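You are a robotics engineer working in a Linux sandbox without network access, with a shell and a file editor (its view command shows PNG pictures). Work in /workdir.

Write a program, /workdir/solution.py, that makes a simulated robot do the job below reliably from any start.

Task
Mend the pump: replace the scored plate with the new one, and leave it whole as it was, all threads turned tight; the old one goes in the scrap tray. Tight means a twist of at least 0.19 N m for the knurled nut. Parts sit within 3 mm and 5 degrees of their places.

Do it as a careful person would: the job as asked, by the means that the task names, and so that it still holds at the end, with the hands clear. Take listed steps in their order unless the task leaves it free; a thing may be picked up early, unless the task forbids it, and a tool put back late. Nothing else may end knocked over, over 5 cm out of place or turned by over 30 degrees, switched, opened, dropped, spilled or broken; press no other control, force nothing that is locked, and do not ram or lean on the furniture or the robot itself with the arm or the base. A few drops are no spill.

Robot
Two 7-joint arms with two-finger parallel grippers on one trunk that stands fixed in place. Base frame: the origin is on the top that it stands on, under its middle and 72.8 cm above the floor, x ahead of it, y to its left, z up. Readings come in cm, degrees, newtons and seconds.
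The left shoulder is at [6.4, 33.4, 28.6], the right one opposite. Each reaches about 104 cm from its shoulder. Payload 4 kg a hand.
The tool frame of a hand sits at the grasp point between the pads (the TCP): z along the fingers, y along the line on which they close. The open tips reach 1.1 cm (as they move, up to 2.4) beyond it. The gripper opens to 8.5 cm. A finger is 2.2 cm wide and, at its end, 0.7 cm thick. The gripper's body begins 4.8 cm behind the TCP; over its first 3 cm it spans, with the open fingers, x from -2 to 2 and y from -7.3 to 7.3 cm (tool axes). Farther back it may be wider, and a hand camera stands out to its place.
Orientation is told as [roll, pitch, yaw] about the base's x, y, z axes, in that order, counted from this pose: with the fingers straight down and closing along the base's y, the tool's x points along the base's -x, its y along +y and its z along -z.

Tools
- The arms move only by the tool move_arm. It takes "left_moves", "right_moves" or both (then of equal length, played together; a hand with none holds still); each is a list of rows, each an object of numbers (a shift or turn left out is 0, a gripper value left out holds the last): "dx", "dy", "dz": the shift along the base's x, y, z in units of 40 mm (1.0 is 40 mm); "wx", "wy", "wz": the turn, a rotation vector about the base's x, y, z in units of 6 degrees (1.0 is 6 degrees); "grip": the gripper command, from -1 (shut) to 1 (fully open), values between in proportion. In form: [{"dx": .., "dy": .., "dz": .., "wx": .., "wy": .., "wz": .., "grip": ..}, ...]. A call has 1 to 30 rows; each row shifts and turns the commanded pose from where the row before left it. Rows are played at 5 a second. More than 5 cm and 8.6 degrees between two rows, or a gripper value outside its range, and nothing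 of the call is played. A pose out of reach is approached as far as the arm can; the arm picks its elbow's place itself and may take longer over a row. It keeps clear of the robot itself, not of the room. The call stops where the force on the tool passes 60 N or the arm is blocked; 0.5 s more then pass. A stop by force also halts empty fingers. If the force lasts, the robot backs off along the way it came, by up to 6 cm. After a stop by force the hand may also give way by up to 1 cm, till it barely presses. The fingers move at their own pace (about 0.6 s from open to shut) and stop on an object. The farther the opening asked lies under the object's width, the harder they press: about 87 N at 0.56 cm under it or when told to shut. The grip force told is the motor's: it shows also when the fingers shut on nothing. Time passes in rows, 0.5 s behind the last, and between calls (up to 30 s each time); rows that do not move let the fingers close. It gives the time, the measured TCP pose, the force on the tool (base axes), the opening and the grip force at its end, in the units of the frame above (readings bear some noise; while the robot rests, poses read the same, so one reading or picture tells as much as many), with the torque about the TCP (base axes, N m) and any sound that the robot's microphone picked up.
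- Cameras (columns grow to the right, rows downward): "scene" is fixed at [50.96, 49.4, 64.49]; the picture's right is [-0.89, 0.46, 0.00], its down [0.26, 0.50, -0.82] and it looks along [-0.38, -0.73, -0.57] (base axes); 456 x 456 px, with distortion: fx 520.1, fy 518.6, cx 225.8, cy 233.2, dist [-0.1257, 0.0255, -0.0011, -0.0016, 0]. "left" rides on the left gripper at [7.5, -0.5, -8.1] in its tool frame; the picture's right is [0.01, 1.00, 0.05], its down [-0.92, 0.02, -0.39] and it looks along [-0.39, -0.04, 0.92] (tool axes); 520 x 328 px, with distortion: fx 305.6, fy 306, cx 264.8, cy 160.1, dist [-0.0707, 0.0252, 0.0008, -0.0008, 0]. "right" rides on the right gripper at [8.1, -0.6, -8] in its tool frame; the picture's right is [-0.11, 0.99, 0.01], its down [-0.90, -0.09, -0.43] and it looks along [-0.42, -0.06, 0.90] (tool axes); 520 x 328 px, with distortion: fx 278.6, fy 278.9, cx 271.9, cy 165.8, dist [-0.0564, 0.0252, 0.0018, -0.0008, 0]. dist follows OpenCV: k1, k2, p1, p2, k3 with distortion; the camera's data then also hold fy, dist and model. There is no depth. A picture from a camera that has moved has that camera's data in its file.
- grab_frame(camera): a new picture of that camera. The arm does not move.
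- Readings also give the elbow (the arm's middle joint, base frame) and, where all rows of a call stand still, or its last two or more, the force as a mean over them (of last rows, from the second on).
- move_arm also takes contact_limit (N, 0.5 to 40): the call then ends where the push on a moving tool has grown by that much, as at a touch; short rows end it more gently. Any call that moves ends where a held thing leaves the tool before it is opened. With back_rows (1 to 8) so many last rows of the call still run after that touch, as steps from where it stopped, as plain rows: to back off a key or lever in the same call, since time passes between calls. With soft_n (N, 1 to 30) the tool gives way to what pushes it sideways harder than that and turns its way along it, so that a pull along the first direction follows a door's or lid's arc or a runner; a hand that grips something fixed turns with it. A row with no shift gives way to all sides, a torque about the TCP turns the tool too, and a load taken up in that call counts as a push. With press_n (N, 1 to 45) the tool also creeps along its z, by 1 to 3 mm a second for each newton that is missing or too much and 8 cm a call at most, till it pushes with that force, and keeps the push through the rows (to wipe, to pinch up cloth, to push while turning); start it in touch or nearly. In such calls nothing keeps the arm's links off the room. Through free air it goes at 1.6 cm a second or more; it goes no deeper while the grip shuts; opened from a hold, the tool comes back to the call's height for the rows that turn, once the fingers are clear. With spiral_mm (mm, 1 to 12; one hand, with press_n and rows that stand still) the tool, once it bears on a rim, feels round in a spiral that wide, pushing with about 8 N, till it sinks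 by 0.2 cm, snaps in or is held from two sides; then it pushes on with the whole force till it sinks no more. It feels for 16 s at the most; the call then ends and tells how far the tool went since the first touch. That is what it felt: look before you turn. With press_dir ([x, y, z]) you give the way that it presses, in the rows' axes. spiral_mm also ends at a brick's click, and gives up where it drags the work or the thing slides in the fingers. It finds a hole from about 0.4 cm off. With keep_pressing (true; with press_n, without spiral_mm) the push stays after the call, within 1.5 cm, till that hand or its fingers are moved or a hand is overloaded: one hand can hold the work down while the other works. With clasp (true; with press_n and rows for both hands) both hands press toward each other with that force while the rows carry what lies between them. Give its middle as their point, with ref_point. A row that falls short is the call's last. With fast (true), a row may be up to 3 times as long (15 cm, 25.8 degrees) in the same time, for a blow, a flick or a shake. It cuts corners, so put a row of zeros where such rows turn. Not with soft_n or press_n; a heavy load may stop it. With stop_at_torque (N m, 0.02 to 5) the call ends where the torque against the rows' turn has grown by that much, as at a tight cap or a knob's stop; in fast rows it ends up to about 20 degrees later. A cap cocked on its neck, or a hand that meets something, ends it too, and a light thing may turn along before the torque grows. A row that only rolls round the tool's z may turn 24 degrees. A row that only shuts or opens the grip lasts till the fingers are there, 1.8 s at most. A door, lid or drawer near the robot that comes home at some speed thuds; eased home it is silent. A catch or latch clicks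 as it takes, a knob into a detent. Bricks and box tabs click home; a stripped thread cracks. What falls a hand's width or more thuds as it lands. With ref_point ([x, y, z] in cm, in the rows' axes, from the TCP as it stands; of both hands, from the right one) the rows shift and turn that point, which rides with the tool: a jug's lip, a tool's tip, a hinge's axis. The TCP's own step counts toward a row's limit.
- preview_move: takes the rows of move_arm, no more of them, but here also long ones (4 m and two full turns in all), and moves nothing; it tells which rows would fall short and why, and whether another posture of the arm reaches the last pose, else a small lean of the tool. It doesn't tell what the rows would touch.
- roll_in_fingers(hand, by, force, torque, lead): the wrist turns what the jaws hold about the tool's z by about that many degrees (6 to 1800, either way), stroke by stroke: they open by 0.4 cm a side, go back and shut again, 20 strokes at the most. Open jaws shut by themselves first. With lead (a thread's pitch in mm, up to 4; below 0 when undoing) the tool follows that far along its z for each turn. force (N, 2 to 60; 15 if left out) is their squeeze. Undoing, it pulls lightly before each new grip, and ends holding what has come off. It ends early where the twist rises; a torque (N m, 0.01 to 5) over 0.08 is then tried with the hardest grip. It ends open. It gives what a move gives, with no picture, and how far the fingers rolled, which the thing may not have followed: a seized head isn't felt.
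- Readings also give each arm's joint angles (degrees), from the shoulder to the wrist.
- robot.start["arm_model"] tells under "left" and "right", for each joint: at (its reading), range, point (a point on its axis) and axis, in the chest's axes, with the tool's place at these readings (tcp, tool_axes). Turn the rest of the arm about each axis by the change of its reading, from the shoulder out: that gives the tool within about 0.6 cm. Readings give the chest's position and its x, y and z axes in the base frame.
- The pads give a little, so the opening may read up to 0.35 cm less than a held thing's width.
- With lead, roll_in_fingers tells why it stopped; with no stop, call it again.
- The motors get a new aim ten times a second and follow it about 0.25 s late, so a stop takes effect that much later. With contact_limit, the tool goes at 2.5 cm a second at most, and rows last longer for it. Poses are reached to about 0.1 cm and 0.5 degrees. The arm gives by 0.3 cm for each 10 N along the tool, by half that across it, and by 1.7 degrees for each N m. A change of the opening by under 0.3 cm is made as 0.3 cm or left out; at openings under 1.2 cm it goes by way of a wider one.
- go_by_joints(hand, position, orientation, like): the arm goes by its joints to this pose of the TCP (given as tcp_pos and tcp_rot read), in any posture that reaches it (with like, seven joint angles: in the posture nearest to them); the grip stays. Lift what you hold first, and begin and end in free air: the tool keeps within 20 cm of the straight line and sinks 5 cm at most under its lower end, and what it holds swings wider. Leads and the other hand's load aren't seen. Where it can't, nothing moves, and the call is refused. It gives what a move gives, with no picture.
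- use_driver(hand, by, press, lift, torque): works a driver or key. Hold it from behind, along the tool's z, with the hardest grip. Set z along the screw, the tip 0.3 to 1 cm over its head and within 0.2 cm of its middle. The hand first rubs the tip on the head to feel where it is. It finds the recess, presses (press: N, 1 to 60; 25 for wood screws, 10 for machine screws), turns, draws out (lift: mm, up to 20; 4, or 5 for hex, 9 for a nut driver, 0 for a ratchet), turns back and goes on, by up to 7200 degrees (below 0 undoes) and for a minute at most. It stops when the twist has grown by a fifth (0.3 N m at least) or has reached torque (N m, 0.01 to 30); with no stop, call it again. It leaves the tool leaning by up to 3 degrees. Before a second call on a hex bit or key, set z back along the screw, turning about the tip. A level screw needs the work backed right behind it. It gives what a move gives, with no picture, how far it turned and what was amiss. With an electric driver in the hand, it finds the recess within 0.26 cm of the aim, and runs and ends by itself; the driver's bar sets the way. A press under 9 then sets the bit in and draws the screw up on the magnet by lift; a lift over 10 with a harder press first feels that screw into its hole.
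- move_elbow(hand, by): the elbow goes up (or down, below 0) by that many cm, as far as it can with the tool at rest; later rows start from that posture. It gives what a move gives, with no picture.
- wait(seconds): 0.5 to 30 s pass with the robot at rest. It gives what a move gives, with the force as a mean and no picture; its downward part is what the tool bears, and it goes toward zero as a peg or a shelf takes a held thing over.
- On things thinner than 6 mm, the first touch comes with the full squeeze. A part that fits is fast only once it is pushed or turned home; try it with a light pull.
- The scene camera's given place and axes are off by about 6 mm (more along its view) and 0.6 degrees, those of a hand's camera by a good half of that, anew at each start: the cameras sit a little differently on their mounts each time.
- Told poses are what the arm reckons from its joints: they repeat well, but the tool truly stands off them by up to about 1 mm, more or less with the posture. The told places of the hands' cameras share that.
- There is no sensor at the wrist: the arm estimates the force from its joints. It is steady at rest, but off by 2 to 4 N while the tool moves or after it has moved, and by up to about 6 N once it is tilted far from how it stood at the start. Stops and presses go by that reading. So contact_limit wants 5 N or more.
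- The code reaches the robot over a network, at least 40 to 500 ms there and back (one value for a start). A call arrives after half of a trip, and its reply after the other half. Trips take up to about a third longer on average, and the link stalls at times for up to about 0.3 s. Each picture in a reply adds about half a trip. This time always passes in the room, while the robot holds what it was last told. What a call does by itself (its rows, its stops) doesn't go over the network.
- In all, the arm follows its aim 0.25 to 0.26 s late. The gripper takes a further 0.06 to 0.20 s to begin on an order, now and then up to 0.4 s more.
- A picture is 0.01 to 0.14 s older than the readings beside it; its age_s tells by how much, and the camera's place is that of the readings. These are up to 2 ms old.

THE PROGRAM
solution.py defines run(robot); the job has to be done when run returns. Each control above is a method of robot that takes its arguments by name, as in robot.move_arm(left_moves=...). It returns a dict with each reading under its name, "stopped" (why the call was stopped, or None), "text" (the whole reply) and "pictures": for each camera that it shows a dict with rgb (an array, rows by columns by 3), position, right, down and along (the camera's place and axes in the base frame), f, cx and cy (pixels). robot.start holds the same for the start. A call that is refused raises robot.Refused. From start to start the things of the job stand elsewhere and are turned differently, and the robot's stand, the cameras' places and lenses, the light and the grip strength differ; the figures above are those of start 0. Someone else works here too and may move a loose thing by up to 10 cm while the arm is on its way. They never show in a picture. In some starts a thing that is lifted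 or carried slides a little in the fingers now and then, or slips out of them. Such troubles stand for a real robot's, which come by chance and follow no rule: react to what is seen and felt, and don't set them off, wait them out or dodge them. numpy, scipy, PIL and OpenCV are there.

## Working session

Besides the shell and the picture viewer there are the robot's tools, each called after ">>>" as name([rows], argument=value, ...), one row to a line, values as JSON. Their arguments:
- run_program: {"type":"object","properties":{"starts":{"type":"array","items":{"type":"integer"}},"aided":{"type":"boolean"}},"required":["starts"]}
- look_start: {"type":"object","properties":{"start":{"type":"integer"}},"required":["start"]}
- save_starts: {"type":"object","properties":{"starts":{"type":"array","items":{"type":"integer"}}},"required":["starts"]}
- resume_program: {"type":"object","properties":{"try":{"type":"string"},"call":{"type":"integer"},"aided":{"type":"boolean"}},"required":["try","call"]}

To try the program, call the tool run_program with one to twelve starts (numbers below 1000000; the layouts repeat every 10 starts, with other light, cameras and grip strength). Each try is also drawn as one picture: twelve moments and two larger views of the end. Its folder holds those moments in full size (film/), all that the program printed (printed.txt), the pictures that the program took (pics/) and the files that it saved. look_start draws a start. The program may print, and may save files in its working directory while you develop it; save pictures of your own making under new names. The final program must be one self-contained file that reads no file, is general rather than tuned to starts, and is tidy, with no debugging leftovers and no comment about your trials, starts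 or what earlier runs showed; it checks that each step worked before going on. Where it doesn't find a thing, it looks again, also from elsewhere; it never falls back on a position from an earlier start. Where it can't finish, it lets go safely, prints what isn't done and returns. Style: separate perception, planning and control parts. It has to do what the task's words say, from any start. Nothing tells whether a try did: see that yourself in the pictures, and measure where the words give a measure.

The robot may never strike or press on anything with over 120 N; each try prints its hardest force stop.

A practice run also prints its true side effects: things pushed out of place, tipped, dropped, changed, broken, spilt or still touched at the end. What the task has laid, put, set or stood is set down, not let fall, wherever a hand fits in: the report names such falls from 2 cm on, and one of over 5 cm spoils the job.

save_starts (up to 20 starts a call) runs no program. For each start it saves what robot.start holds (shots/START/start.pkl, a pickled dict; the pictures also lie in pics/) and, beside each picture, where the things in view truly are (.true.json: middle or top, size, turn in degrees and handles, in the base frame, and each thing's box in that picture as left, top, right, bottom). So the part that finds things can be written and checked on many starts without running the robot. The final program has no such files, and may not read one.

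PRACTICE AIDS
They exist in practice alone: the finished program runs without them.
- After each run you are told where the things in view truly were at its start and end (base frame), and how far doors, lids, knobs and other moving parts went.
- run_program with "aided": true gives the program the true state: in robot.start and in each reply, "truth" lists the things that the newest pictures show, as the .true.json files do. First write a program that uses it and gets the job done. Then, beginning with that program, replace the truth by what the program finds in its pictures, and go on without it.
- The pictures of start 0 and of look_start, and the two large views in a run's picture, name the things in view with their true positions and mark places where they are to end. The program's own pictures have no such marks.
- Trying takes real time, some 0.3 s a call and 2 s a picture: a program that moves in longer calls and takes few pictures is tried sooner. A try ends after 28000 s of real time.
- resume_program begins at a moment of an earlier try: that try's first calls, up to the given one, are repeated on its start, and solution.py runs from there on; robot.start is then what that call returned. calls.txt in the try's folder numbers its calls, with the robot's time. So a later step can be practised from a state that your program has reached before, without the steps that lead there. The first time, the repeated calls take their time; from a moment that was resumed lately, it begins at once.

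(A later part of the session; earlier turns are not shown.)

```bash
cd /workdir; cat src/p3_scene.py; cat dev/build.py dev/dv.py
```

```text
def calibrate(sightings, shape, pose, leeway):
    """Find how a camera truly sits, from the poses that a shape seems to have in its views.

    The shape stands upright near the pose, at the pose's height. The leeway is how far its size
    may be off. Gives the camera's correction, the shape's true pose and its relative size.
    """
    marks = [view.edges_of(shape, seen)[:, 0] for view, seen in sightings]
    pixels = [view.project(apply(seen, points)) for (view, seen), points in zip(sightings, marks)]

    def unpack(values):
        values = values * [0.3, 0.3, 0.4, 0.5, 0.5, 0.5, 1, 1, 3, leeway]
        return nudged(np.eye(4), values), shift(*values[6:8]) @ pose @ turn(z=values[8]), 1 + values[9]

    def misfit(values):
        correction, true_pose, size = unpack(values)
        gaps = [view.project(apply(true_pose, size * points), view.told_pose @ correction) - seen
                for (view, _), points, seen in zip(sightings, marks, pixels)]
        return np.concatenate([values, *[8 * gap.ravel() / np.sqrt(len(gap)) for gap in gaps]])

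    return unpack(least_squares(misfit, np.zeros(10), loss="soft_l1").x)


class Map:
    """The cells of all maps of the bench."""
    STEP = 0.4
    PLACES = lattice(np.arange(-50, 100, STEP), np.arange(-115, 115, STEP))
    SIZE = PLACES.shape[:2]

    @staticmethod
    def cells(points):
        return tuple(np.clip((points[..., k] - Map.PLACES[0, 0, k]) / Map.STEP + 0.5, 0, Map.SIZE[k] - 1).astype(int)
                     for k in (0, 1))

    @staticmethod
    def paint(layer, corners, value):
        cv2.fillConvexPoly(layer, cv2.convexHull(np.stack(Map.cells(corners)[::-1], -1).astype(np.int32)), value)

    @staticmethod
    def distance_to(mask):
        return distance_to(mask) * Map.STEP

    @staticmethod
    def relief(things, level):
        """The height of the topmost of the things at each cell."""
        layer = np.full(Map.SIZE, level, np.float32)
        bodies = [apply(thing.pose, prism.corners) for thing in things for prism in thing.shape.solids]
        for corners in sorted(bodies, key=lambda body: body[:, 2].max()):
            Map.paint(layer, corners, float(corners[:, 2].max()))
        return layer


class BenchMap:
    """Where the bench ends, and where something unknown stands on it."""

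    def __init__(self):
        self.inside = np.ones(Map.SIZE, bool)
        self.looks, self.plain = np.zeros(Map.SIZE), np.zeros(Map.SIZE)

    @property
    def cluttered(self):
        return self.plain <= 0.4 * self.looks + 0.3

    @property
    def free(self):
        opened = ndimage.binary_opening(self.inside & ~self.cluttered, np.ones((5, 5)))
        return large_patches(opened, 60 / Map.STEP ** 2)

    def add(self, view, level, things):
        """Take in a view; near and steep looks count most, and what the known things hide not at all."""
        open_sight = view.clear.copy()
        for thing in things:
            if view.sees(apply(thing.pose, thing.shape.hull)).any():
                for prism in thing.shape.solids:
                    view.blot(open_sight, apply(thing.pose, prism.corners), 15)
        places = at_height(Map.PLACES, level)
        cells, distance = view.cells(places), length(places - view.eye)
        weight = open_sight[cells] * (distance < 2 * (view.eye[2] - level)) * (60 / np.maximum(distance, 30)) ** 2
        self.looks += weight
        self.plain += weight * view.plain[cells]

    def declare(self, mask, plain):
        self.looks[mask], self.plain[mask] = 8, 8 * plain

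    def find_borders(self, views, level, anchors):
        """Find the rectangle of long straight edges round the anchors, which are on the bench."""
        places = Map.PLACES[::3, ::3]
        points = at_height(places, level)
        tones = np.array([np.log(cv2.GaussianBlur(view.image, (0, 0), 2.5)[view.cells(points)] + 0.1) for view in views])
        unseen = ndimage.binary_dilation([~view.sees(points) for view in views], np.ones((1, 3, 3)))
        slopes = np.array([np.ma.median(np.ma.array(slope, mask=np.repeat(unseen[..., None], 3, 3)), 0).filled(0)
                           for slope in np.gradient(tones, axis=(1, 2))])
        normals = direction(np.arange(360))
        offsets = (anchors @ normals.T).max(0) + 4
        lengths = []
        for normal, offset in zip(normals, offsets):
            across, along = (length(np.tensordot(way, slopes, 1)) for way in (normal, normal[::-1] * [1, -1]))
            beyond = (places @ normal - offset) / (3 * Map.STEP)
            votes = beyond[(across > 0.009) & (across > 3 * along) & (beyond > 0)]
            lengths.append(3 * Map.STEP * np.bincount(votes.astype(int), minlength=1))
        first = np.reshape([found.max() for found in lengths], (4, 90)).sum(0).argmax()
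        for side in range(first, 360, 90):
            borders = 3 * Map.STEP * np.flatnonzero(lengths[side] > max(30, 0.7 * lengths[side].max()))
            self.inside &= Map.PLACES @ normals[side] < offsets[side] + (borders[0] if len(borders) else 5)


@dataclass(eq=False)
class Thing:
    name: str
    shape: Shape = None
    pose: np.ndarray = None

    @property
    def centre(self):
        return apply(self.pose, self.shape.middle[None])[0]


@dataclass(eq=False)
class Part(Thing):
    design: Design = None
    scale: float = 1.0
    state: str = "seated"  # or "loose", "held", "lost"
    spin: float = 0.0  # how it was turned in its seat

    @property
    def is_round(self):
        return bool(self.design.tipped)

    @property
    def is_nut(self):
        return self.design.prisms is NUT

    @property
    def width(self):
        return self.design.width * self.scale

    @property
    def seat(self):
        return frame(self.design.seat[:3, :3], self.design.seat[:3, 3] * self.scale) @ turn(z=self.spin)

    def twins(self, pose):
        """The poses in which it looks the same as in this one, which comes first."""
        return pose @ turn(z=np.arange(0, 360, self.design.period))

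    def twin_near(self, pose, other):
        return min(self.twins(pose), key=lambda twin: difference(twin, other)[1])


# How far a pose may be off in a fit: along x, y and z, and about them.
FLAT = (0.5, 0.5, 0.02, 0, 0, 5)
FREE = (0.7, 0.7, 0.7, 10, 10, 10)
# The support from which a match is worth a closer look, is believed, and needs no rival tried.
HINTED, SEEN, SURE = 0.2, 0.33, 0.48


class Scene:
    """What is known of the things on the bench."""

    def __init__(self):
        self.level, self.scale = 0.0, 1.0
        self.bench = BenchMap()
        self.pump, self.tray = Thing("pump"), Thing("scrap tray")
        self.parts = {name: Part(name, design=design) for name, design in DESIGNS.items()}
        self.parts["new plate"].state = "lost"
        self.assemblies = {}
        self.resize(1.0)

    def resize(self, factor):
        self.scale *= factor
        self.assemblies.clear()
        self.pump.shape = Shape([prism.scaled(self.scale) for prism in PUMP_BASE])
        for part in self.parts.values():
            part.scale, part.shape = self.scale, Shape([prism.scaled(self.scale) for prism in part.design.prisms])

    def parts_that_are(self, *states):
        return [part for part in self.parts.values() if part.state in states]

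    def things(self, without=()):
        """All that stands in a known place."""
        things = [self.pump, self.tray, *self.parts_that_are("seated", "loose")]
        return [thing for thing in things if thing.pose is not None and thing not in without]

    def around(self, pose, without):
        """The things that may hide something at this pose."""
        near = [thing for thing in self.things() if length(thing.centre - pose[:3, 3]) < thing.shape.radius + 9]
        return [thing for thing in near + self.parts_that_are("held") if thing not in without]

    @property
    def assembly(self):
        """The pump with what sits in it, as one shape."""
        seated = tuple(self.parts_that_are("seated"))
        if seated not in self.assemblies:
            prisms = [prism.placed(part.seat) for part in seated for prism in part.shape.prisms]
            self.assemblies[seated] = Shape(self.pump.shape.prisms + prisms)
        return self.assemblies[seated]

    def on_bench(self, pose):
        return shift(*pose[:2, 3], self.level) @ turn(z=heading(pose))

    def stand_pump(self, pose):
        """Take the pump to stand here, with its parts in their seats."""
        self.pump.pose = pose
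        for part in self.parts_that_are("seated"):
            part.pose = pose @ part.seat

    def move_pump(self, pose):
        motion = pose @ inverse(self.pump.pose)
        for thing in [self.pump, *self.parts_that_are("seated")]:
            thing.pose = motion @ thing.pose

    def seat_of(self, part):
        """Where the part belongs. The idler's teeth have to follow the drive gear's."""
        seat, drive = self.pump.pose @ part.seat, self.parts["drive gear"]
        if part.name == "idler gear" and drive.state == "seated":
            drive_seat = self.seat_of(drive)
            return seat @ turn(z=heading(inverse(drive.twin_near(drive.pose, drive_seat)) @ drive_seat))
        return seat

    def rise_of(self, part):
        return part.pose[2, 3] - self.seat_of(part)[2, 3]

    def is_in_seat(self, part):
        """Whether the part is home; a nut may still be high on its stud."""
        offset = part.pose[:2, 3] - self.seat_of(part)[:2, 3]
        allowed = THREAD_LENGTH + 0.25 if part.is_nut else 0.25
        return length(offset) < 0.3 and abs(self.rise_of(part)) < allowed and tilt(part.pose) < 5

    def is_in_tray(self, part):
        corners = apply(inverse(self.tray.pose) @ part.pose, part.shape.corners)
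        return np.all(np.abs(corners) < self.tray.shape.corners.max(0))

    def sightings(self, shape, views, level, yaws):
        """Poses where several distant views seem to show a shape, the likeliest first."""
        places = at_height(Map.PLACES[::3, ::3], level)
        seen = np.array([view.sees(places + UP) for view in views])
        votes = (seen & np.array([view.colours[shape.colour][view.cells(places + UP)] >= 1 for view in views])).sum(0)
        places = places[distance_to((votes >= 2) & (votes > 0.3 * seen.sum(0))) < 3.5]
        matches = [fit(shape, pose, [view], (1, 1, 0.05, 3, 3, 5), reach=7) for view in views
                   for pose in search(shape, view, places, turn(z=yaws), 3 * Map.STEP, 2)]

        def backing(match):
            return sum(other.support ** 3 for other in matches if difference(match.pose, other.pose)[0] < 4)

        poses = []
        for match in sorted(matches, key=lambda match: -backing(match) * match.support):
            if match.support > HINTED and all(difference(match.pose, pose)[0] > 6 for pose in poses):
                poses.append(match.pose)
        return poses

    def match_pump(self, view, radius, yaws, spread):
        """The best match of the whole pump near its known pose."""
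        held = self.parts_that_are("held")
        places = at_height(self.pump.pose[:2, 3] + disc_of_points(radius, 0.7), self.level)
        starts = search(self.assembly, view, places, turn(z=heading(self.pump.pose) + np.array(yaws)), 0.7, 2)
        return best_of(fit(self.assembly, start, [view], spread, held, 7) for start in starts + [self.pump.pose])

    def spot_pump(self, view):
        """Update the pump's pose. The parts have play, so the last word is the base's own edges'."""
        match = fit(self.assembly, self.on_bench(self.pump.pose), [view], FLAT, self.parts_that_are("held"))
        if match.support < SURE:
            match = best_of([match, self.match_pump(view, 11, np.arange(-60, 61, 6), FLAT)])
        if match.support < SEEN:
            return False
        self.move_pump(match.pose)
        around = self.around(match.pose, [self.pump])
        self.move_pump(fit(self.pump.shape, match.pose, [view], (0.05, 0.05, 0.01, 0, 0, 0.3), around, 3).pose)
        return True

    def match_in_seat(self, part, view):
        """The best match of the part upright on its studs or its pin, at about its known height."""
        seat = self.seat_of(part)
        around = self.around(seat, [part])
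        spins = [0] if part.is_nut or not part.is_round else np.arange(0, part.design.period, 9)
        rises = [0, -0.15, 0.15] if part.is_nut else [0]
        starts = [shift(*seat[:2, 3], part.pose[2, 3] + rise) @ turn(z=heading(part.twin_near(seat, part.pose)) + spin)
                  for spin in spins for rise in rises]
        spread = (0.02, 0.02, 0.3, 0, 0, 0) if part.is_nut else (0.1, 0.1, 0.03, 0, 0, 5)
        return best_of(fit(part.shape, start, [view], spread, around, 4) for start in starts)

    def match_loose(self, part, start, views):
        """The match of the part from this pose on, if it can lie there; flat on the bench if that fits."""
        around = self.around(start, [part])
        match = fit(part.shape, start, views, FREE, around, 7)
        if tilt(match.pose) < 12 and abs(match.pose[2, 3] - self.level) < 1.2:
            flat = fit(part.shape, self.on_bench(match.pose), views, FLAT, around, 7)
            match = flat if flat.support > 0.9 * match.support else match
        there = replace(part, pose=match.pose)
        corners = apply(there.pose, part.shape.corners)
        under = Map.relief(around, self.level)[Map.cells(np.vstack([corners, there.centre]))].max()
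        taken = any(length(other.centre - there.centre) < 1.8 and other.shape.colour == part.shape.colour
                    for other in around)
        return match if self.level - 1 < corners[:, 2].min() < under + 6 and not taken else best_of([])

    def candidates(self, part, view, radius):
        """Matches of the part in a view, however it lies, within the radius of its known place."""
        step = 0.4 if part.is_round else 0.7
        places = part.centre[:2] + disc_of_points(radius, step)
        under = Map.relief(self.things([part]), self.level)[Map.cells(places)]
        starts = search(part.shape, view, at_height(places, under), resting_poses(part), step, 6)
        if not part.is_round:
            starts += [start @ shift(z=1.5) @ turn(*lean) for start in starts[:2] for lean in disc_of_points(23, 16)]
        return [self.match_loose(part, start, [view]) for start in starts]

    def spot(self, part, view, radius=14):
        """Update the part's pose and state from a close view. Tells whether it was seen."""
        in_pump = length(part.pose[:2, 3] - self.seat_of(part)[:2, 3]) < 1
        match = self.match_in_seat(part, view) if in_pump else self.match_loose(part, part.pose, [view])
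        if match.support < (SEEN if part.state == "seated" else SURE):
            rival = best_of(self.candidates(part, view, radius))
            match = rival if rival.support > match.support + 0.03 else match
        if match.support < SEEN:
            return False
        part.pose = part.twin_near(match.pose, part.pose)
        part.state = "seated" if self.is_in_seat(part) else "loose"
        return True

    def spot_held(self, part, view, tool):
        """Update the pose of a part in the fingers, where it may have slid or swung. Tells whether it was seen."""
        pads = tool @ shift(z=fingertip(part.width) - part.design.pinch)
        spin = 0 if part.is_nut else 5 if part.is_round else 1
        match = fit(part.shape, part.pose, [view], (0.1, 0.1, 0.03, 0.2, 0.3, spin), pivot=pads)
        slides = [(0, 0, 0)] if match.support > SURE else itertools.product((0, -0.4, 0.4), (0, 0.4), (0, -8, 8))
        slid = best_of(fit(part.shape, pads @ shift(x, 0, z) @ turn(y=swing) @ inverse(pads) @ part.pose, [view],
                           (0.5, 0.1, 0.5, 2, 8, spin), reach=8, pivot=pads) for x, z, swing in slides)
        match = slid if slid.support > match.support + 0.04 else match
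        if match.support > HINTED:
            part.pose = match.pose
        return match.support > HINTED

    def spot_tray(self, views):
        """Find the tray as the red rectangle that the views agree on at the height of its rim."""
        rim = at_height(Map.PLACES, self.level + TRAY_HEIGHT)
        seen = np.array([view.sees(rim) for view in views])
        red = (seen & np.array([view.colours["red"][view.cells(rim)] for view in views])).sum(0)
        mask = ndimage.binary_opening(ndimage.binary_closing(red > 0.5 * seen.sum(0), np.ones((5, 5))), np.ones((3, 3)))
        found = []
        for outline in cv2.findContours(mask.astype(np.uint8), cv2.RETR_EXTERNAL, cv2.CHAIN_APPROX_SIMPLE)[0]:
            outline = Map.PLACES[outline[:, 0, 1], outline[:, 0, 0]].astype(np.float32)
            centre, sides, yaw = cv2.minAreaRect(outline)
            if 16 < max(sides) < 32 and 8 < min(sides) < 20 and cv2.contourArea(outline) > 0.6 * np.prod(sides):
                found.append((shift(*centre, self.level) @ turn(z=yaw + 90 * np.argmax(sides)), sorted(sides)[::-1]))
        if found:
            self.tray.pose, sides = min(found, key=lambda item: difference(item[0], self.pump.pose)[0])
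            self.tray.shape = tray_shape(*sides)
        return bool(found)


def resting_poses(part):
    """The ways in which a part can lie on a level face, with its middle over the origin."""
    if part.is_round:
        spins = turn(z=np.arange(0, part.design.period, 15 if part.design.period < 100 else 30))
        tips = [turn(z=yaw) @ turn(y=tip) for yaw in range(0, 360, 15) for tip in part.design.tipped]
        poses = np.vstack([spins, turn(x=180) @ spins, *[tip @ spins[::2] for tip in tips]])
    else:
        poses = turn(z=np.arange(0, 180, 6))
    x, y, _ = apply(poses, part.shape.middle[None])[:, 0].T
    return shift(-x, -y, -apply(poses, part.shape.corners)[..., 2].min(1)) @ poses


import glob,os,sys,importlib
def build():
    s=''.join(open(f).read() for f in sorted(glob.glob('/workdir/src/p*.py'))).rstrip()+'\n'
    if not os.path.exists('/workdir/dev/main.py') or open('/workdir/dev/main.py').read()!=s: open('/workdir/dev/main.py','w').write(s)
build()
import sys; sys.path.insert(0,'/workdir/dev')
import build, main as M, numpy as np, cv2, json, glob, time, os
from main import *
from types import SimpleNamespace as NS
np.set_printoptions(precision=3,suppress=True,linewidth=170)
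def pic(f):
    c=json.load(open(f[:-4]+'.json')); c['rgb']=cv2.imread(f)[...,::-1].copy(); return c
def truth(f):
    try: return json.load(open(f[:-4]+'.true.json')) or []
    except FileNotFoundError: return []
def tpose(t,h=None):
    return shift(*t['centre'][:2],t['centre'][2]-(h or t['size'][2])/2)@turn(z=t['yaw'])
def draw(view,items,around=(),sc=2,label=''):
    im=cv2.resize(view.picture['rgb'][...,::-1],None,fx=sc,fy=sc,interpolation=cv2.INTER_CUBIC).copy()
    cs,_=cv2.findContours(view.clear,cv2.RETR_LIST,cv2.CHAIN_APPROX_SIMPLE); cv2.drawContours(im,[(c*sc).astype(np.int32) for c in cs],-1,(255,128,0),1)
    for shape,pose in items:
        e=view.edges_of(shape,pose,[t for t in around if t.shape is not shape])
        if not len(e): continue
        p=view.project(apply(pose,e)); o=view.edge_offsets(p,1.5)
        for (u,v),d in zip(p[:,0],o): cv2.circle(im,(int((u+.5)*sc*16-8),int((v+.5)*sc*16-8)),12,(0,255,0) if abs(d)<0.8 else (0,0,255),-1,cv2.LINE_AA,4)
    cv2.putText(im,label,(3,16),0,0.6,(0,255,255),1); return im
def crop(im,view,shape,pose,sc=2,size=480):
    p=view.project(apply(pose,shape.corners))*sc; c=(p.min(0)+p.max(0))/2; r=int(min(400,(p.max(0)-p.min(0)).max()/2*1.2+5))
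    return cv2.resize(cv2.getRectSubPix(im,(2*r,2*r),tuple(map(float,np.clip(c,0,np.array(im.shape[1::-1])-1)))),(size,size),interpolation=cv2.INTER_AREA)
def mont(ims,cols,out='/workdir/dev/a.png'):
    H=max(i.shape[0] for i in ims); W=max(i.shape[1] for i in ims); rows=-(-len(ims)//cols); A=np.zeros((rows*H,cols*W,3),np.uint8)
    for k,im in enumerate(ims):
        r,c=divmod(k,cols); A[r*H:r*H+im.shape[0],c*W:c*W+im.shape[1]]=im
    cv2.imwrite(out,A)

import pickle
def Rof(rpy): return Rotation.from_euler('xyz',rpy,degrees=True).as_matrix()@np.diag([-1.,1,-1])
def load(run,opening=8.5,start=None):
    """views of an old run; the camera's place in the tool comes from the start's readings"""
    fs=sorted(glob.glob(run+'/pics/*.png')); out=[]
    st=pickle.load(open(f'shots/{start}/start.pkl','rb')) if start is not None else None
    for cam in ('left','right','scene'):
        ps=[(f,pic(f)) for f in fs if cam in f.split('/')[-1]]
        if not ps: continue
        W=white_of([p for f,p in ps])
        if cam!='scene':
            if st: X=inverse(View(st['pictures'][cam],W).pose)@frame(Rof(st[cam+'_tcp_rot']),st[cam+'_tcp_pos'])
            else: c=View(ps[0][1],W).pose; X=inverse(c)@frame(Rof([0,0,0]),c[:3,3]+[8,0,-8.3])
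        for f,p in ps:
            v=View(p,W) if cam=='scene' else View(p,W,tool=View(p,W).pose@X,opening=opening); v.f=f; v.cam=cam; out.append(v)
    return sorted(out,key=lambda v:v.f)
```

```bash
cd /workdir; echo ------; cat runs/008_start6/solution.py; echo -----; cat dev/xl.py; echo ----; cat solution.py
```

```text
------
import sys; sys.path.insert(0,'/workdir/dev')
from xl import *
import re
B={'left':np.array([6,33.]),'right':np.array([6,-33.])}
wrap=lambda a:(a+180)%360-180
def fk(m,chest,q):
    T=np.eye(4)
    for a,p,ax,v in zip(m['at'],m['point'],m['axis'],q):
        R=Rot.from_rotvec(np.array(ax)*(v-a),degrees=True).as_matrix(); S=np.eye(4); S[:3,:3]=R; S[:3,3]=p-R@p; T=T@S
    return T[:3,:3]@m['tcp']+T[:3,3]+chest, T[:3,:3]@np.array(m['tool_axes']).T
def run(robot):
    t0=time.time()
    x=X(robot,'left'); r=robot.start
    mv={}; tw={}
    for h in B:
        p=np.array(r[h+'_tcp_pos']); v=p[:2]-B[h]; az=np.degrees(np.arctan2(v[1],v[0])); rr=np.linalg.norm(v)
        g=np.r_[B[h]+v/rr*min(rr,42),42]; t=wrap(180-az); tw[h]=np.sign(t); d=g-p
        mv[h+'_moves']=[dict(dx=d[0]/24,dy=d[1]/24,dz=d[2]/24,wz=(135*tw[h]-t)/36)]*6+[dict(dx=0)]
    x.show('up',robot.move_arm(**mv))
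    for k in range(4):
        x.shot('left'); x.shot('right')
        if k<3: x.show('turn',robot.move_arm(**{h+'_moves':[dict(wz=-tw[h]*3)]*5+[dict(dx=0)] for h in B}))
    x.show('turn',robot.move_arm(**{h+'_moves':[dict(wz=tw[h]*3.75)]*6+[dict(dx=0)] for h in B}))
    x.shot('scene')
    pump=np.array(x.truth['pump cover']['centre'])
    idle=min(B,key=lambda h:np.linalg.norm(pump[:2]-B[h])); work='left' if idle=='right' else 'right'
    m=robot.start['arm_model'][idle]; q=np.array(x.r[idle+'_joint angles']); print(idle,q,m['axis'][0],x.r[work+'_joint angles'])
    like=[q[0],-8,0,40,0,60,0]
    p,R=fk(m,robot.start['chest position'],like)
    x.h=idle
    try:
        x.call('go_by_joints',hand=idle,position=p.round(2).tolist(),orientation=Rot.from_matrix(R@R0).as_euler('xyz',degrees=True).round(2).tolist(),like=like); print(x.q)
    except robot.Refused as e: print('refused',e)
    x.shot('scene')
    x.h=work
    print('real',time.time()-t0)
    if abs(pump[1]+22.9)>0.3: return
    # positioning test
    x.go([30,-5,20],120)
    rng=np.random.default_rng(0); aim=np.array([30,-5,20.])
    for k in range(6):
        d=np.array([30,-5,18])+rng.uniform(-4,4,3)-aim; aim+=d
        x.rel(d,tag=f'aim {aim}'); goal=aim.copy()
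        for j in range(3):
            e=goal-x.p; aim+=e; x.rel(e,still=0,tag=f'   err {e}')
        print('   final',goal-x.p)
    # self-collision envelope
    def probe(p0,p1,yaw):
        d0=np.array([25,0,p0[2]])-x.p; d1=np.array(p0)-[25,0,p0[2]]; d=(np.array(p1)-p0); n=27
        w=(yaw-x.rpy[2])
        rows=[dict(dx=d0[0]/4,dy=d0[1]/4,dz=d0[2]/4,wz=w/6),dict(dx=d1[0]/4,dy=d1[1]/4)]+[dict(dx=d[0]/4/n,dy=d[1]/4/n)]*n
        t=robot.preview_move(left_moves=rows)['text']
        k=re.search(r'\(row (\d+): ([^;]*);',t)
        print('probe',p0,p1,'heading',wrap(yaw+180),(np.array(p0)+d*(int(k[1])-2)/n,k[1],k[2]) if k else t)
    for z in (3,12,25):
        for yaw in (0,45,90,135,180,225):
            probe([20,-33,z],[9.2,-33,z],yaw) if yaw else probe([26,-33,z],[15.2,-33,z],yaw)
            probe([20,0,z],[3.8,0,z],yaw)
    for z in (3,12,25):
        for yaw in (0,90,180):
            probe([6,-14,z],[6,-30.2,z],yaw)
            probe([16,-14,z],[-5.6,-14,z],yaw)
    print('real',time.time()-t0)
-----
import numpy as np, os, time, pickle, sys, json
from scipy.spatial.transform import Rotation as Rot
np.set_printoptions(precision=2,suppress=True)
R0=np.diag([-1.,1,-1])
def Rof(rpy): return Rot.from_euler('xyz',rpy,degrees=True).as_matrix()@R0
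def tip(w): return 1.1+(np.sqrt(5.71**2-(3.76-(8.5-w)/2)**2)-4.30)*1.3/1.41
KNOWN=('tcp_pos','tcp_rot','ft_force','moment','grip_width','gripper_force','joint angles','elbow')
class X:
    def __init__(s,robot,h):
        s.robot=robot; s.h=h; s.r=robot.start; s.truth={}; s.log=[]
        if h+'_tcp_pos' not in s.r: s.r=robot.wait(seconds=0.5)
        s.upd(robot.start)
    def upd(s,r):
        n=0
        for t in r.get('truth',[]) or []:
            k=t['name']
            if k=='knurled nut': k+=str(n); n+=1
            if 'centre' in t: s.truth[k]=t
    def show(s,tag,r):
        h=s.h; s.r=r
        extra={k:v for k,v in r.items() if not k.endswith(KNOWN) and k not in('text','truth','pictures','time','stopped','chest position','chest axes') and 'joints allow' not in k}
        print(f"{r['time']:.1f}",tag,r[h+'_tcp_pos'],r[h+'_tcp_rot'],'F',r[h+'_ft_force'],'M',r[h+'_moment'],'w',r[h+'_grip_width'],r[h+'_gripper_force'],(r['stopped'] or '')[:90],{k:v for k,v in extra.items() if 'mean force' not in k and not k.startswith('stopped')} or '')
        return r
    @property
    def p(s): return np.array(s.r[s.h+'_tcp_pos'])
    @property
    def rpy(s): return np.array(s.r[s.h+'_tcp_rot'])
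    @property
    def q(s): return np.array(s.r[s.h+'_joint angles'])
    def rel(s,d,w=(0,0,0),width=None,step=3,tag='rel',still=1,**kw):
        d=np.array(d,float); w=np.array(w,float)
        n=int(max(1,np.ceil(np.linalg.norm(d)/step),np.ceil(np.linalg.norm(w)/8)))
        row=dict(dx=d[0]/n/4,dy=d[1]/n/4,dz=d[2]/n/4,wx=w[0]/n/6,wy=w[1]/n/6,wz=w[2]/n/6)
        if width is not None: row['grip']=width/4.25-1
        rows=[row]*n+[dict(dx=0)]*still
        while rows:
            r=s.robot.move_arm(**{s.h+'_moves':rows[:30]},**kw); rows=rows[30:]
            if r['stopped']: break
        return s.show(tag,r)
    def go(s,p,rpy=None,width=None,turn=None,**kw):
        if rpy is None: w=np.zeros(3)
        else:
            if np.isscalar(rpy): rpy=[0,0,rpy]
            w=Rot.from_matrix(Rof(rpy)@Rof(s.rpy).T).as_rotvec(degrees=True)
        if turn is not None: w=np.array([0,0,turn])
        return s.rel(np.array(p)-s.p,w,width,tag=f'go {np.array(p)}',**kw)
    def grip(s,w): return s.rel([0,0,0],width=w,tag=f'grip {w}')
    def call(s,name,**kw): return s.show(name+str(kw),getattr(s.robot,name)(**kw))
    def shot(s,c=None,names=()):
        r=s.robot.grab_frame(camera=c or s.h); s.upd(r)
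        f=sorted(x for x in os.listdir('pics') if x.endswith('png'))[-1]
        json.dump(r.get('truth'),open('pics/'+f[:-4]+'.true.json','w'))
        print('shot',f,[(t['name'],t['centre'],t['yaw'],t['tilt']) for t in r.get('truth',[]) if t['name'] in names])
        return r
    def roll(s,deg,dz=0,step=22,**kw):
        n=int(np.ceil(abs(deg)/step))
        rows=[dict(wz=deg/n/6,dz=dz/n/4)]*n+[dict(dx=0)]
        return s.show(f'roll {deg}',s.robot.move_arm(**{s.h+'_moves':rows},**kw))
----
import sys; sys.path.insert(0,'/workdir/dev')
from xl import *
TZ=-0.82
def run(robot):
    sys.stdout=open('log.txt','w',buffering=1)
    x=X(robot,'left')
    def shot():
        x.shot(); f=sorted(a for a in os.listdir('pics') if a.endswith('png'))[-1]
        json.dump(dict(p=list(x.p),rpy=list(x.rpy),w=x.r['left_grip_width']),open('pics/'+f[:-4]+'.tool','w'))
    def park(xy,drop,w,zc=14):
        x.go([*x.p[:2],zc],94); x.go([*xy,zc],94); x.go([*xy,TZ+drop+0.6],94); x.rel([0,0,-1.5],contact_limit=8,step=0.15); x.grip(w); shot(); x.rel([0,0,5],width=8.5); shot(); x.go([*x.p[:2],14],94)
    def around(xy,z,yaws=(94,30,-30,60,150,210,140),leans=True):
        x.go([*x.p[:2],max(z,14)]); x.go([*xy,max(z,14)],94)
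        for k,yaw in enumerate(yaws):
            lean=(0,-20,0,20,-25,0,15)[k] if leans else 0
            R=Rof([0,lean,yaw]); p=np.array([*xy,z-9])-R[:,2]*9-R[:,0]*(k%2)*2
            x.go(p,[0,lean,yaw],width=8.5); shot()
        x.go([*xy,max(z,14)],94)
    park([30.5,-21],0.3+tip(5.2),7.2)
    C=[20.1,-22.85]
    around(C,17)
    x.go([*C,13],94,width=6.5); x.go([*C,2.85+tip(4.9)],94); shot(); x.grip(4.55); z=x.p[2]; shot()
    x.rel([0,0,1],step=0.3); x.go([*x.p[:2],11.5],94,step=0.7); shot()
    park([9,-13],z-2.7,6.8)
    around(C,17); around(C,14,leans=False)
    for xy,z in (([9,-13],10),([12.1,4.6],12),([30.5,-21],11),([28,-8],10),([21,-3],10),([28,1],9),([27,18],11)):
        around(xy,z,yaws=(94,40,0,70,150,210) if xy[1]<10 else (94,50,20,100,170,230))
    around([30,36],10,yaws=(94,150,210,270,200,140),leans=False)
```

View /workdir/start0/pics/000_scene.png

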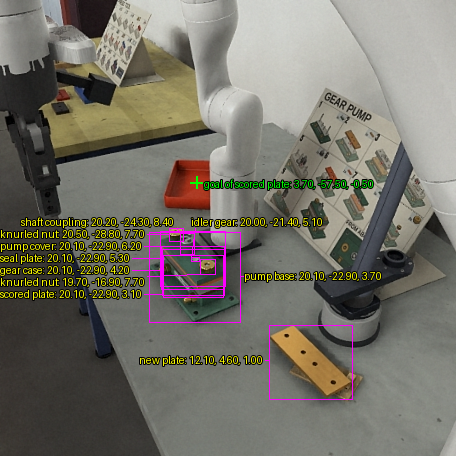

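```bash
cd /workdir; cat runs/013_start0/solution.py; echo ----; cat runs/012_start0/solution.py; cut -c1-200 runs/013_start0/log.txt | tail -40
```

```text
import sys; sys.path.insert(0,'/workdir/dev')
from xl import *
def run(robot):
    sys.stdout=open('log.txt','w',buffering=1); t0=time.time()
    x=X(robot,'left')
    x.go([24,-12,22],turn=94); x.shot()
    nuts=[v for k,v in x.truth.items() if k.startswith('knurled')]
    n=max(nuts,key=lambda t:t['centre'][1]); c=np.array(n['centre']); print(n)
    zb=n['foot_top_z'][0]; z=zb+0.35+tip(2.7)
    x.go([c[0],c[1],15],turn=80,width=3.7); yaw=x.rpy[2]
    x.go([c[0],c[1],z],yaw); x.go([c[0],c[1],z],yaw); print('Z M0',x.r['left_moment'][2])
    def nut(tag):
        r0=x.r; r=x.shot(); print('Z',tag,'yaw',r0['left_tcp_rot'][2],'z',r0['left_tcp_pos'][2],'Fz',r0['left_ft_force'][2],'Mz',r0['left_moment'][2],'g',r0['left_gripper_force'],[t['yaw'] for t in r['truth'] if t['name']=='knurled nut' and t['centre'][1]>-22],x.truth['pump cover']['yaw'],(r0['stopped'] or '')[28:50],r0.get('heard',''))
    x.grip(2.3); x.roll(-200,dz=-0.07,step=8.5); nut('free'); x.grip(3.7); x.roll(200,step=8.5); x.grip(2.3)
    r=x.roll(-240,step=8.5,press_n=10,stop_at_torque=0.25); nut('run')
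    x.call('wait',seconds=0.5); nut('wait'); x.grip(3.7); nut('open'); x.rel([0,0,1]); nut('up1'); x.go([c[0],c[1],z]); x.grip(0); nut('shut')
    for press in (12,12,12,20,20,20,35,35):
        x.roll(-7,step=2,press_n=press); nut(press)
    x.grip(3.7); x.rel([0,0,10]); nut('end')
    print('Z real',time.time()-t0)
----
import sys; sys.path.insert(0,'/workdir/dev')
from xl import *
def run(robot):
    sys.stdout=open('log.txt','w',buffering=1); t0=time.time()
    x=X(robot,'left')
    x.go([24,-12,22],turn=94); x.shot()
    nuts=[v for k,v in x.truth.items() if k.startswith('knurled')]
    n=max(nuts,key=lambda t:t['centre'][1]); c=np.array(n['centre']); print(n)
    zb=n['foot_top_z'][0]; z=zb+0.35+tip(2.7)
    x.go([c[0],c[1],15],turn=80,width=3.7); yaw=x.rpy[2]
    x.go([c[0],c[1],z],yaw); x.go([c[0],c[1],z],yaw); print('Z M0',x.r['left_moment'][2])
    def nut(tag):
        r0=x.r; r=x.shot(); print('Z',tag,'yaw',r0['left_tcp_rot'][2],'z',r0['left_tcp_pos'][2],'Fz',r0['left_ft_force'][2],'Mz',r0['left_moment'][2],'g',r0['left_gripper_force'],[t['yaw'] for t in r['truth'] if t['name']=='knurled nut' and t['centre'][1]>-22],x.truth['pump cover']['yaw'],(r0['stopped'] or '')[28:50],r0.get('heard',''))
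    x.grip(2.3)
    for k in range(3):
        r=x.roll(-120,step=8.5,press_n=10,stop_at_torque=0.25); nut('run')
        if x.rpy[2]<yaw-45: break
    x.grip(0)
    for press in (10,10,10,10,20,20,20,40,40,40):
        x.roll(-9,step=2,press_n=press); nut(press)
    x.grip(3.7); x.rel([0,0,5]); nut('end')
    print('Z real',time.time()-t0)
Z wait yaw 157.6 z 9.57 Fz -1.1 Mz -0.14 g 46.0 [84.0] 94.0  
28.8 grip 3.7 [19.72, -16.93, 9.56] [-0.3, -0.1, 157.6] F [1.0, -0.3, -1.2] M [0.07, 0.05, 0.03] w 3.72 0.3  
shot 021_left.png []
Z open yaw 157.6 z 9.56 Fz -1.2 Mz 0.03 g 0.3 [84.0] 94.0  
30.2 rel [19.72, -16.93, 10.6] [-0.3, -0.1, 157.6] F [-0.4, -0.6, -3.3] M [0.21, -0.08, -0.04] w 3.72 0.1  
shot 023_left.png []
Z up1 yaw 157.6 z 10.6 Fz -3.3 Mz -0.04 g 0.1 [84.0] 94.0  
31.5 go [ 19.7  -16.9    9.59] [19.69, -16.84, 9.59] [-0.3, -0.1, 157.6] F [1.1, -1.1, -0.4] M [0.26, 0.05, 0.06] w 3.72 0.0  
33.0 grip 0 [19.68, -16.9, 9.61] [-0.2, -0.1, 157.6] F [-0.4, -2.4, 2.7] M [0.73, -0.19, 0.24] w 2.76 86.6  
shot 026_left.png []
Z shut yaw 157.6 z 9.61 Fz 2.7 Mz 0.24 g 86.6 [84.0] 94.0  
35.0 roll -7 [19.68, -16.89, 9.6] [0.1, 0.1, 150.9] F [-2.3, 2.9, 14.2] M [0.76, -0.34, 0.3] w 2.76 87.0  
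shot 029_left.png []
Z 12 yaw 150.9 z 9.6 Fz 14.2 Mz 0.3 g 87.0 [77.0] 94.0  
37.1 roll -7 [19.68, -16.9, 9.59] [0.0, 0.0, 144.1] F [-1.6, 2.8, 13.1] M [0.49, -0.09, 0.07] w 2.76 86.5  
shot 031_left.png []
Z 12 yaw 144.1 z 9.59 Fz 13.1 Mz 0.07 g 86.5 [71.0] 94.0  
39.1 roll -7 [19.68, -16.89, 9.58] [-0.1, 0.1, 137.4] F [-3.7, 3.3, 14.3] M [0.43, -0.21, 0.52] w 2.76 87.1  
shot 033_left.png []
Z 12 yaw 137.4 z 9.58 Fz 14.3 Mz 0.52 g 87.1 [64.0] 94.0  
41.0 roll -7 [19.69, -16.9, 9.57] [0.1, 0.2, 130.9] F [-3.1, 5.0, 21.0] M [0.22, 0.17, 0.69] w 2.76 86.5  
shot 036_left.png []
Z 20 yaw 130.9 z 9.57 Fz 21.0 Mz 0.69 g 86.5 [59.0] 94.0  
43.0 roll -7 [19.77, -16.96, 9.52] [0.1, 0.1, 123.8] F [-2.9, 3.6, 19.6] M [0.04, -0.04, 0.61] w 2.76 86.3  
shot 038_left.png []
Z 20 yaw 123.8 z 9.52 Fz 19.6 Mz 0.61 g 86.3 [57.0] 94.0  
45.0 roll -7 [19.76, -17.0, 9.47] [0.0, 0.4, 116.5] F [-3.7, 4.3, 19.6] M [-0.06, -0.25, 0.57] w 2.76 86.3  
shot 040_left.png []
Z 20 yaw 116.5 z 9.47 Fz 19.6 Mz 0.57 g 86.3 [56.0] 94.0  
46.9 roll -7 [19.78, -17.07, 9.39] [0.1, 0.6, 109.9] F [-3.8, 7.5, 33.0] M [-0.08, -0.18, 0.77] w 2.71 86.2  
shot 043_left.png []
Z 35 yaw 109.9 z 9.39 Fz 33.0 Mz 0.77 g 86.2 [56.0] 94.0  
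48.9 roll -7 [19.75, -17.15, 9.27] [0.1, 0.3, 102.7] F [-2.6, 6.9, 35.7] M [0.3, 0.11, 0.62] w 2.76 86.9  
shot 045_left.png []
Z 35 yaw 102.7 z 9.27 Fz 35.7 Mz 0.62 g 86.9 [55.0] 94.0  
50.8 grip 3.7 [19.75, -17.15, 9.27] [0.1, 0.3, 102.5] F [-0.5, -0.6, 0.0] M [0.14, -0.22, 0.03] w 3.67 0.0  
52.5 rel [19.72, -16.91, 17.38] [-0.3, 0.0, 101.5] F [0.7, 0.2, -1.4] M [0.02, 0.0, -0.06] w 3.67 0.1  
shot 049_left.png []
Z end yaw 101.5 z 17.38 Fz -1.4 Mz -0.06 g 0.1 [54.0] 94.0  
Z real 169.94172501564026
```

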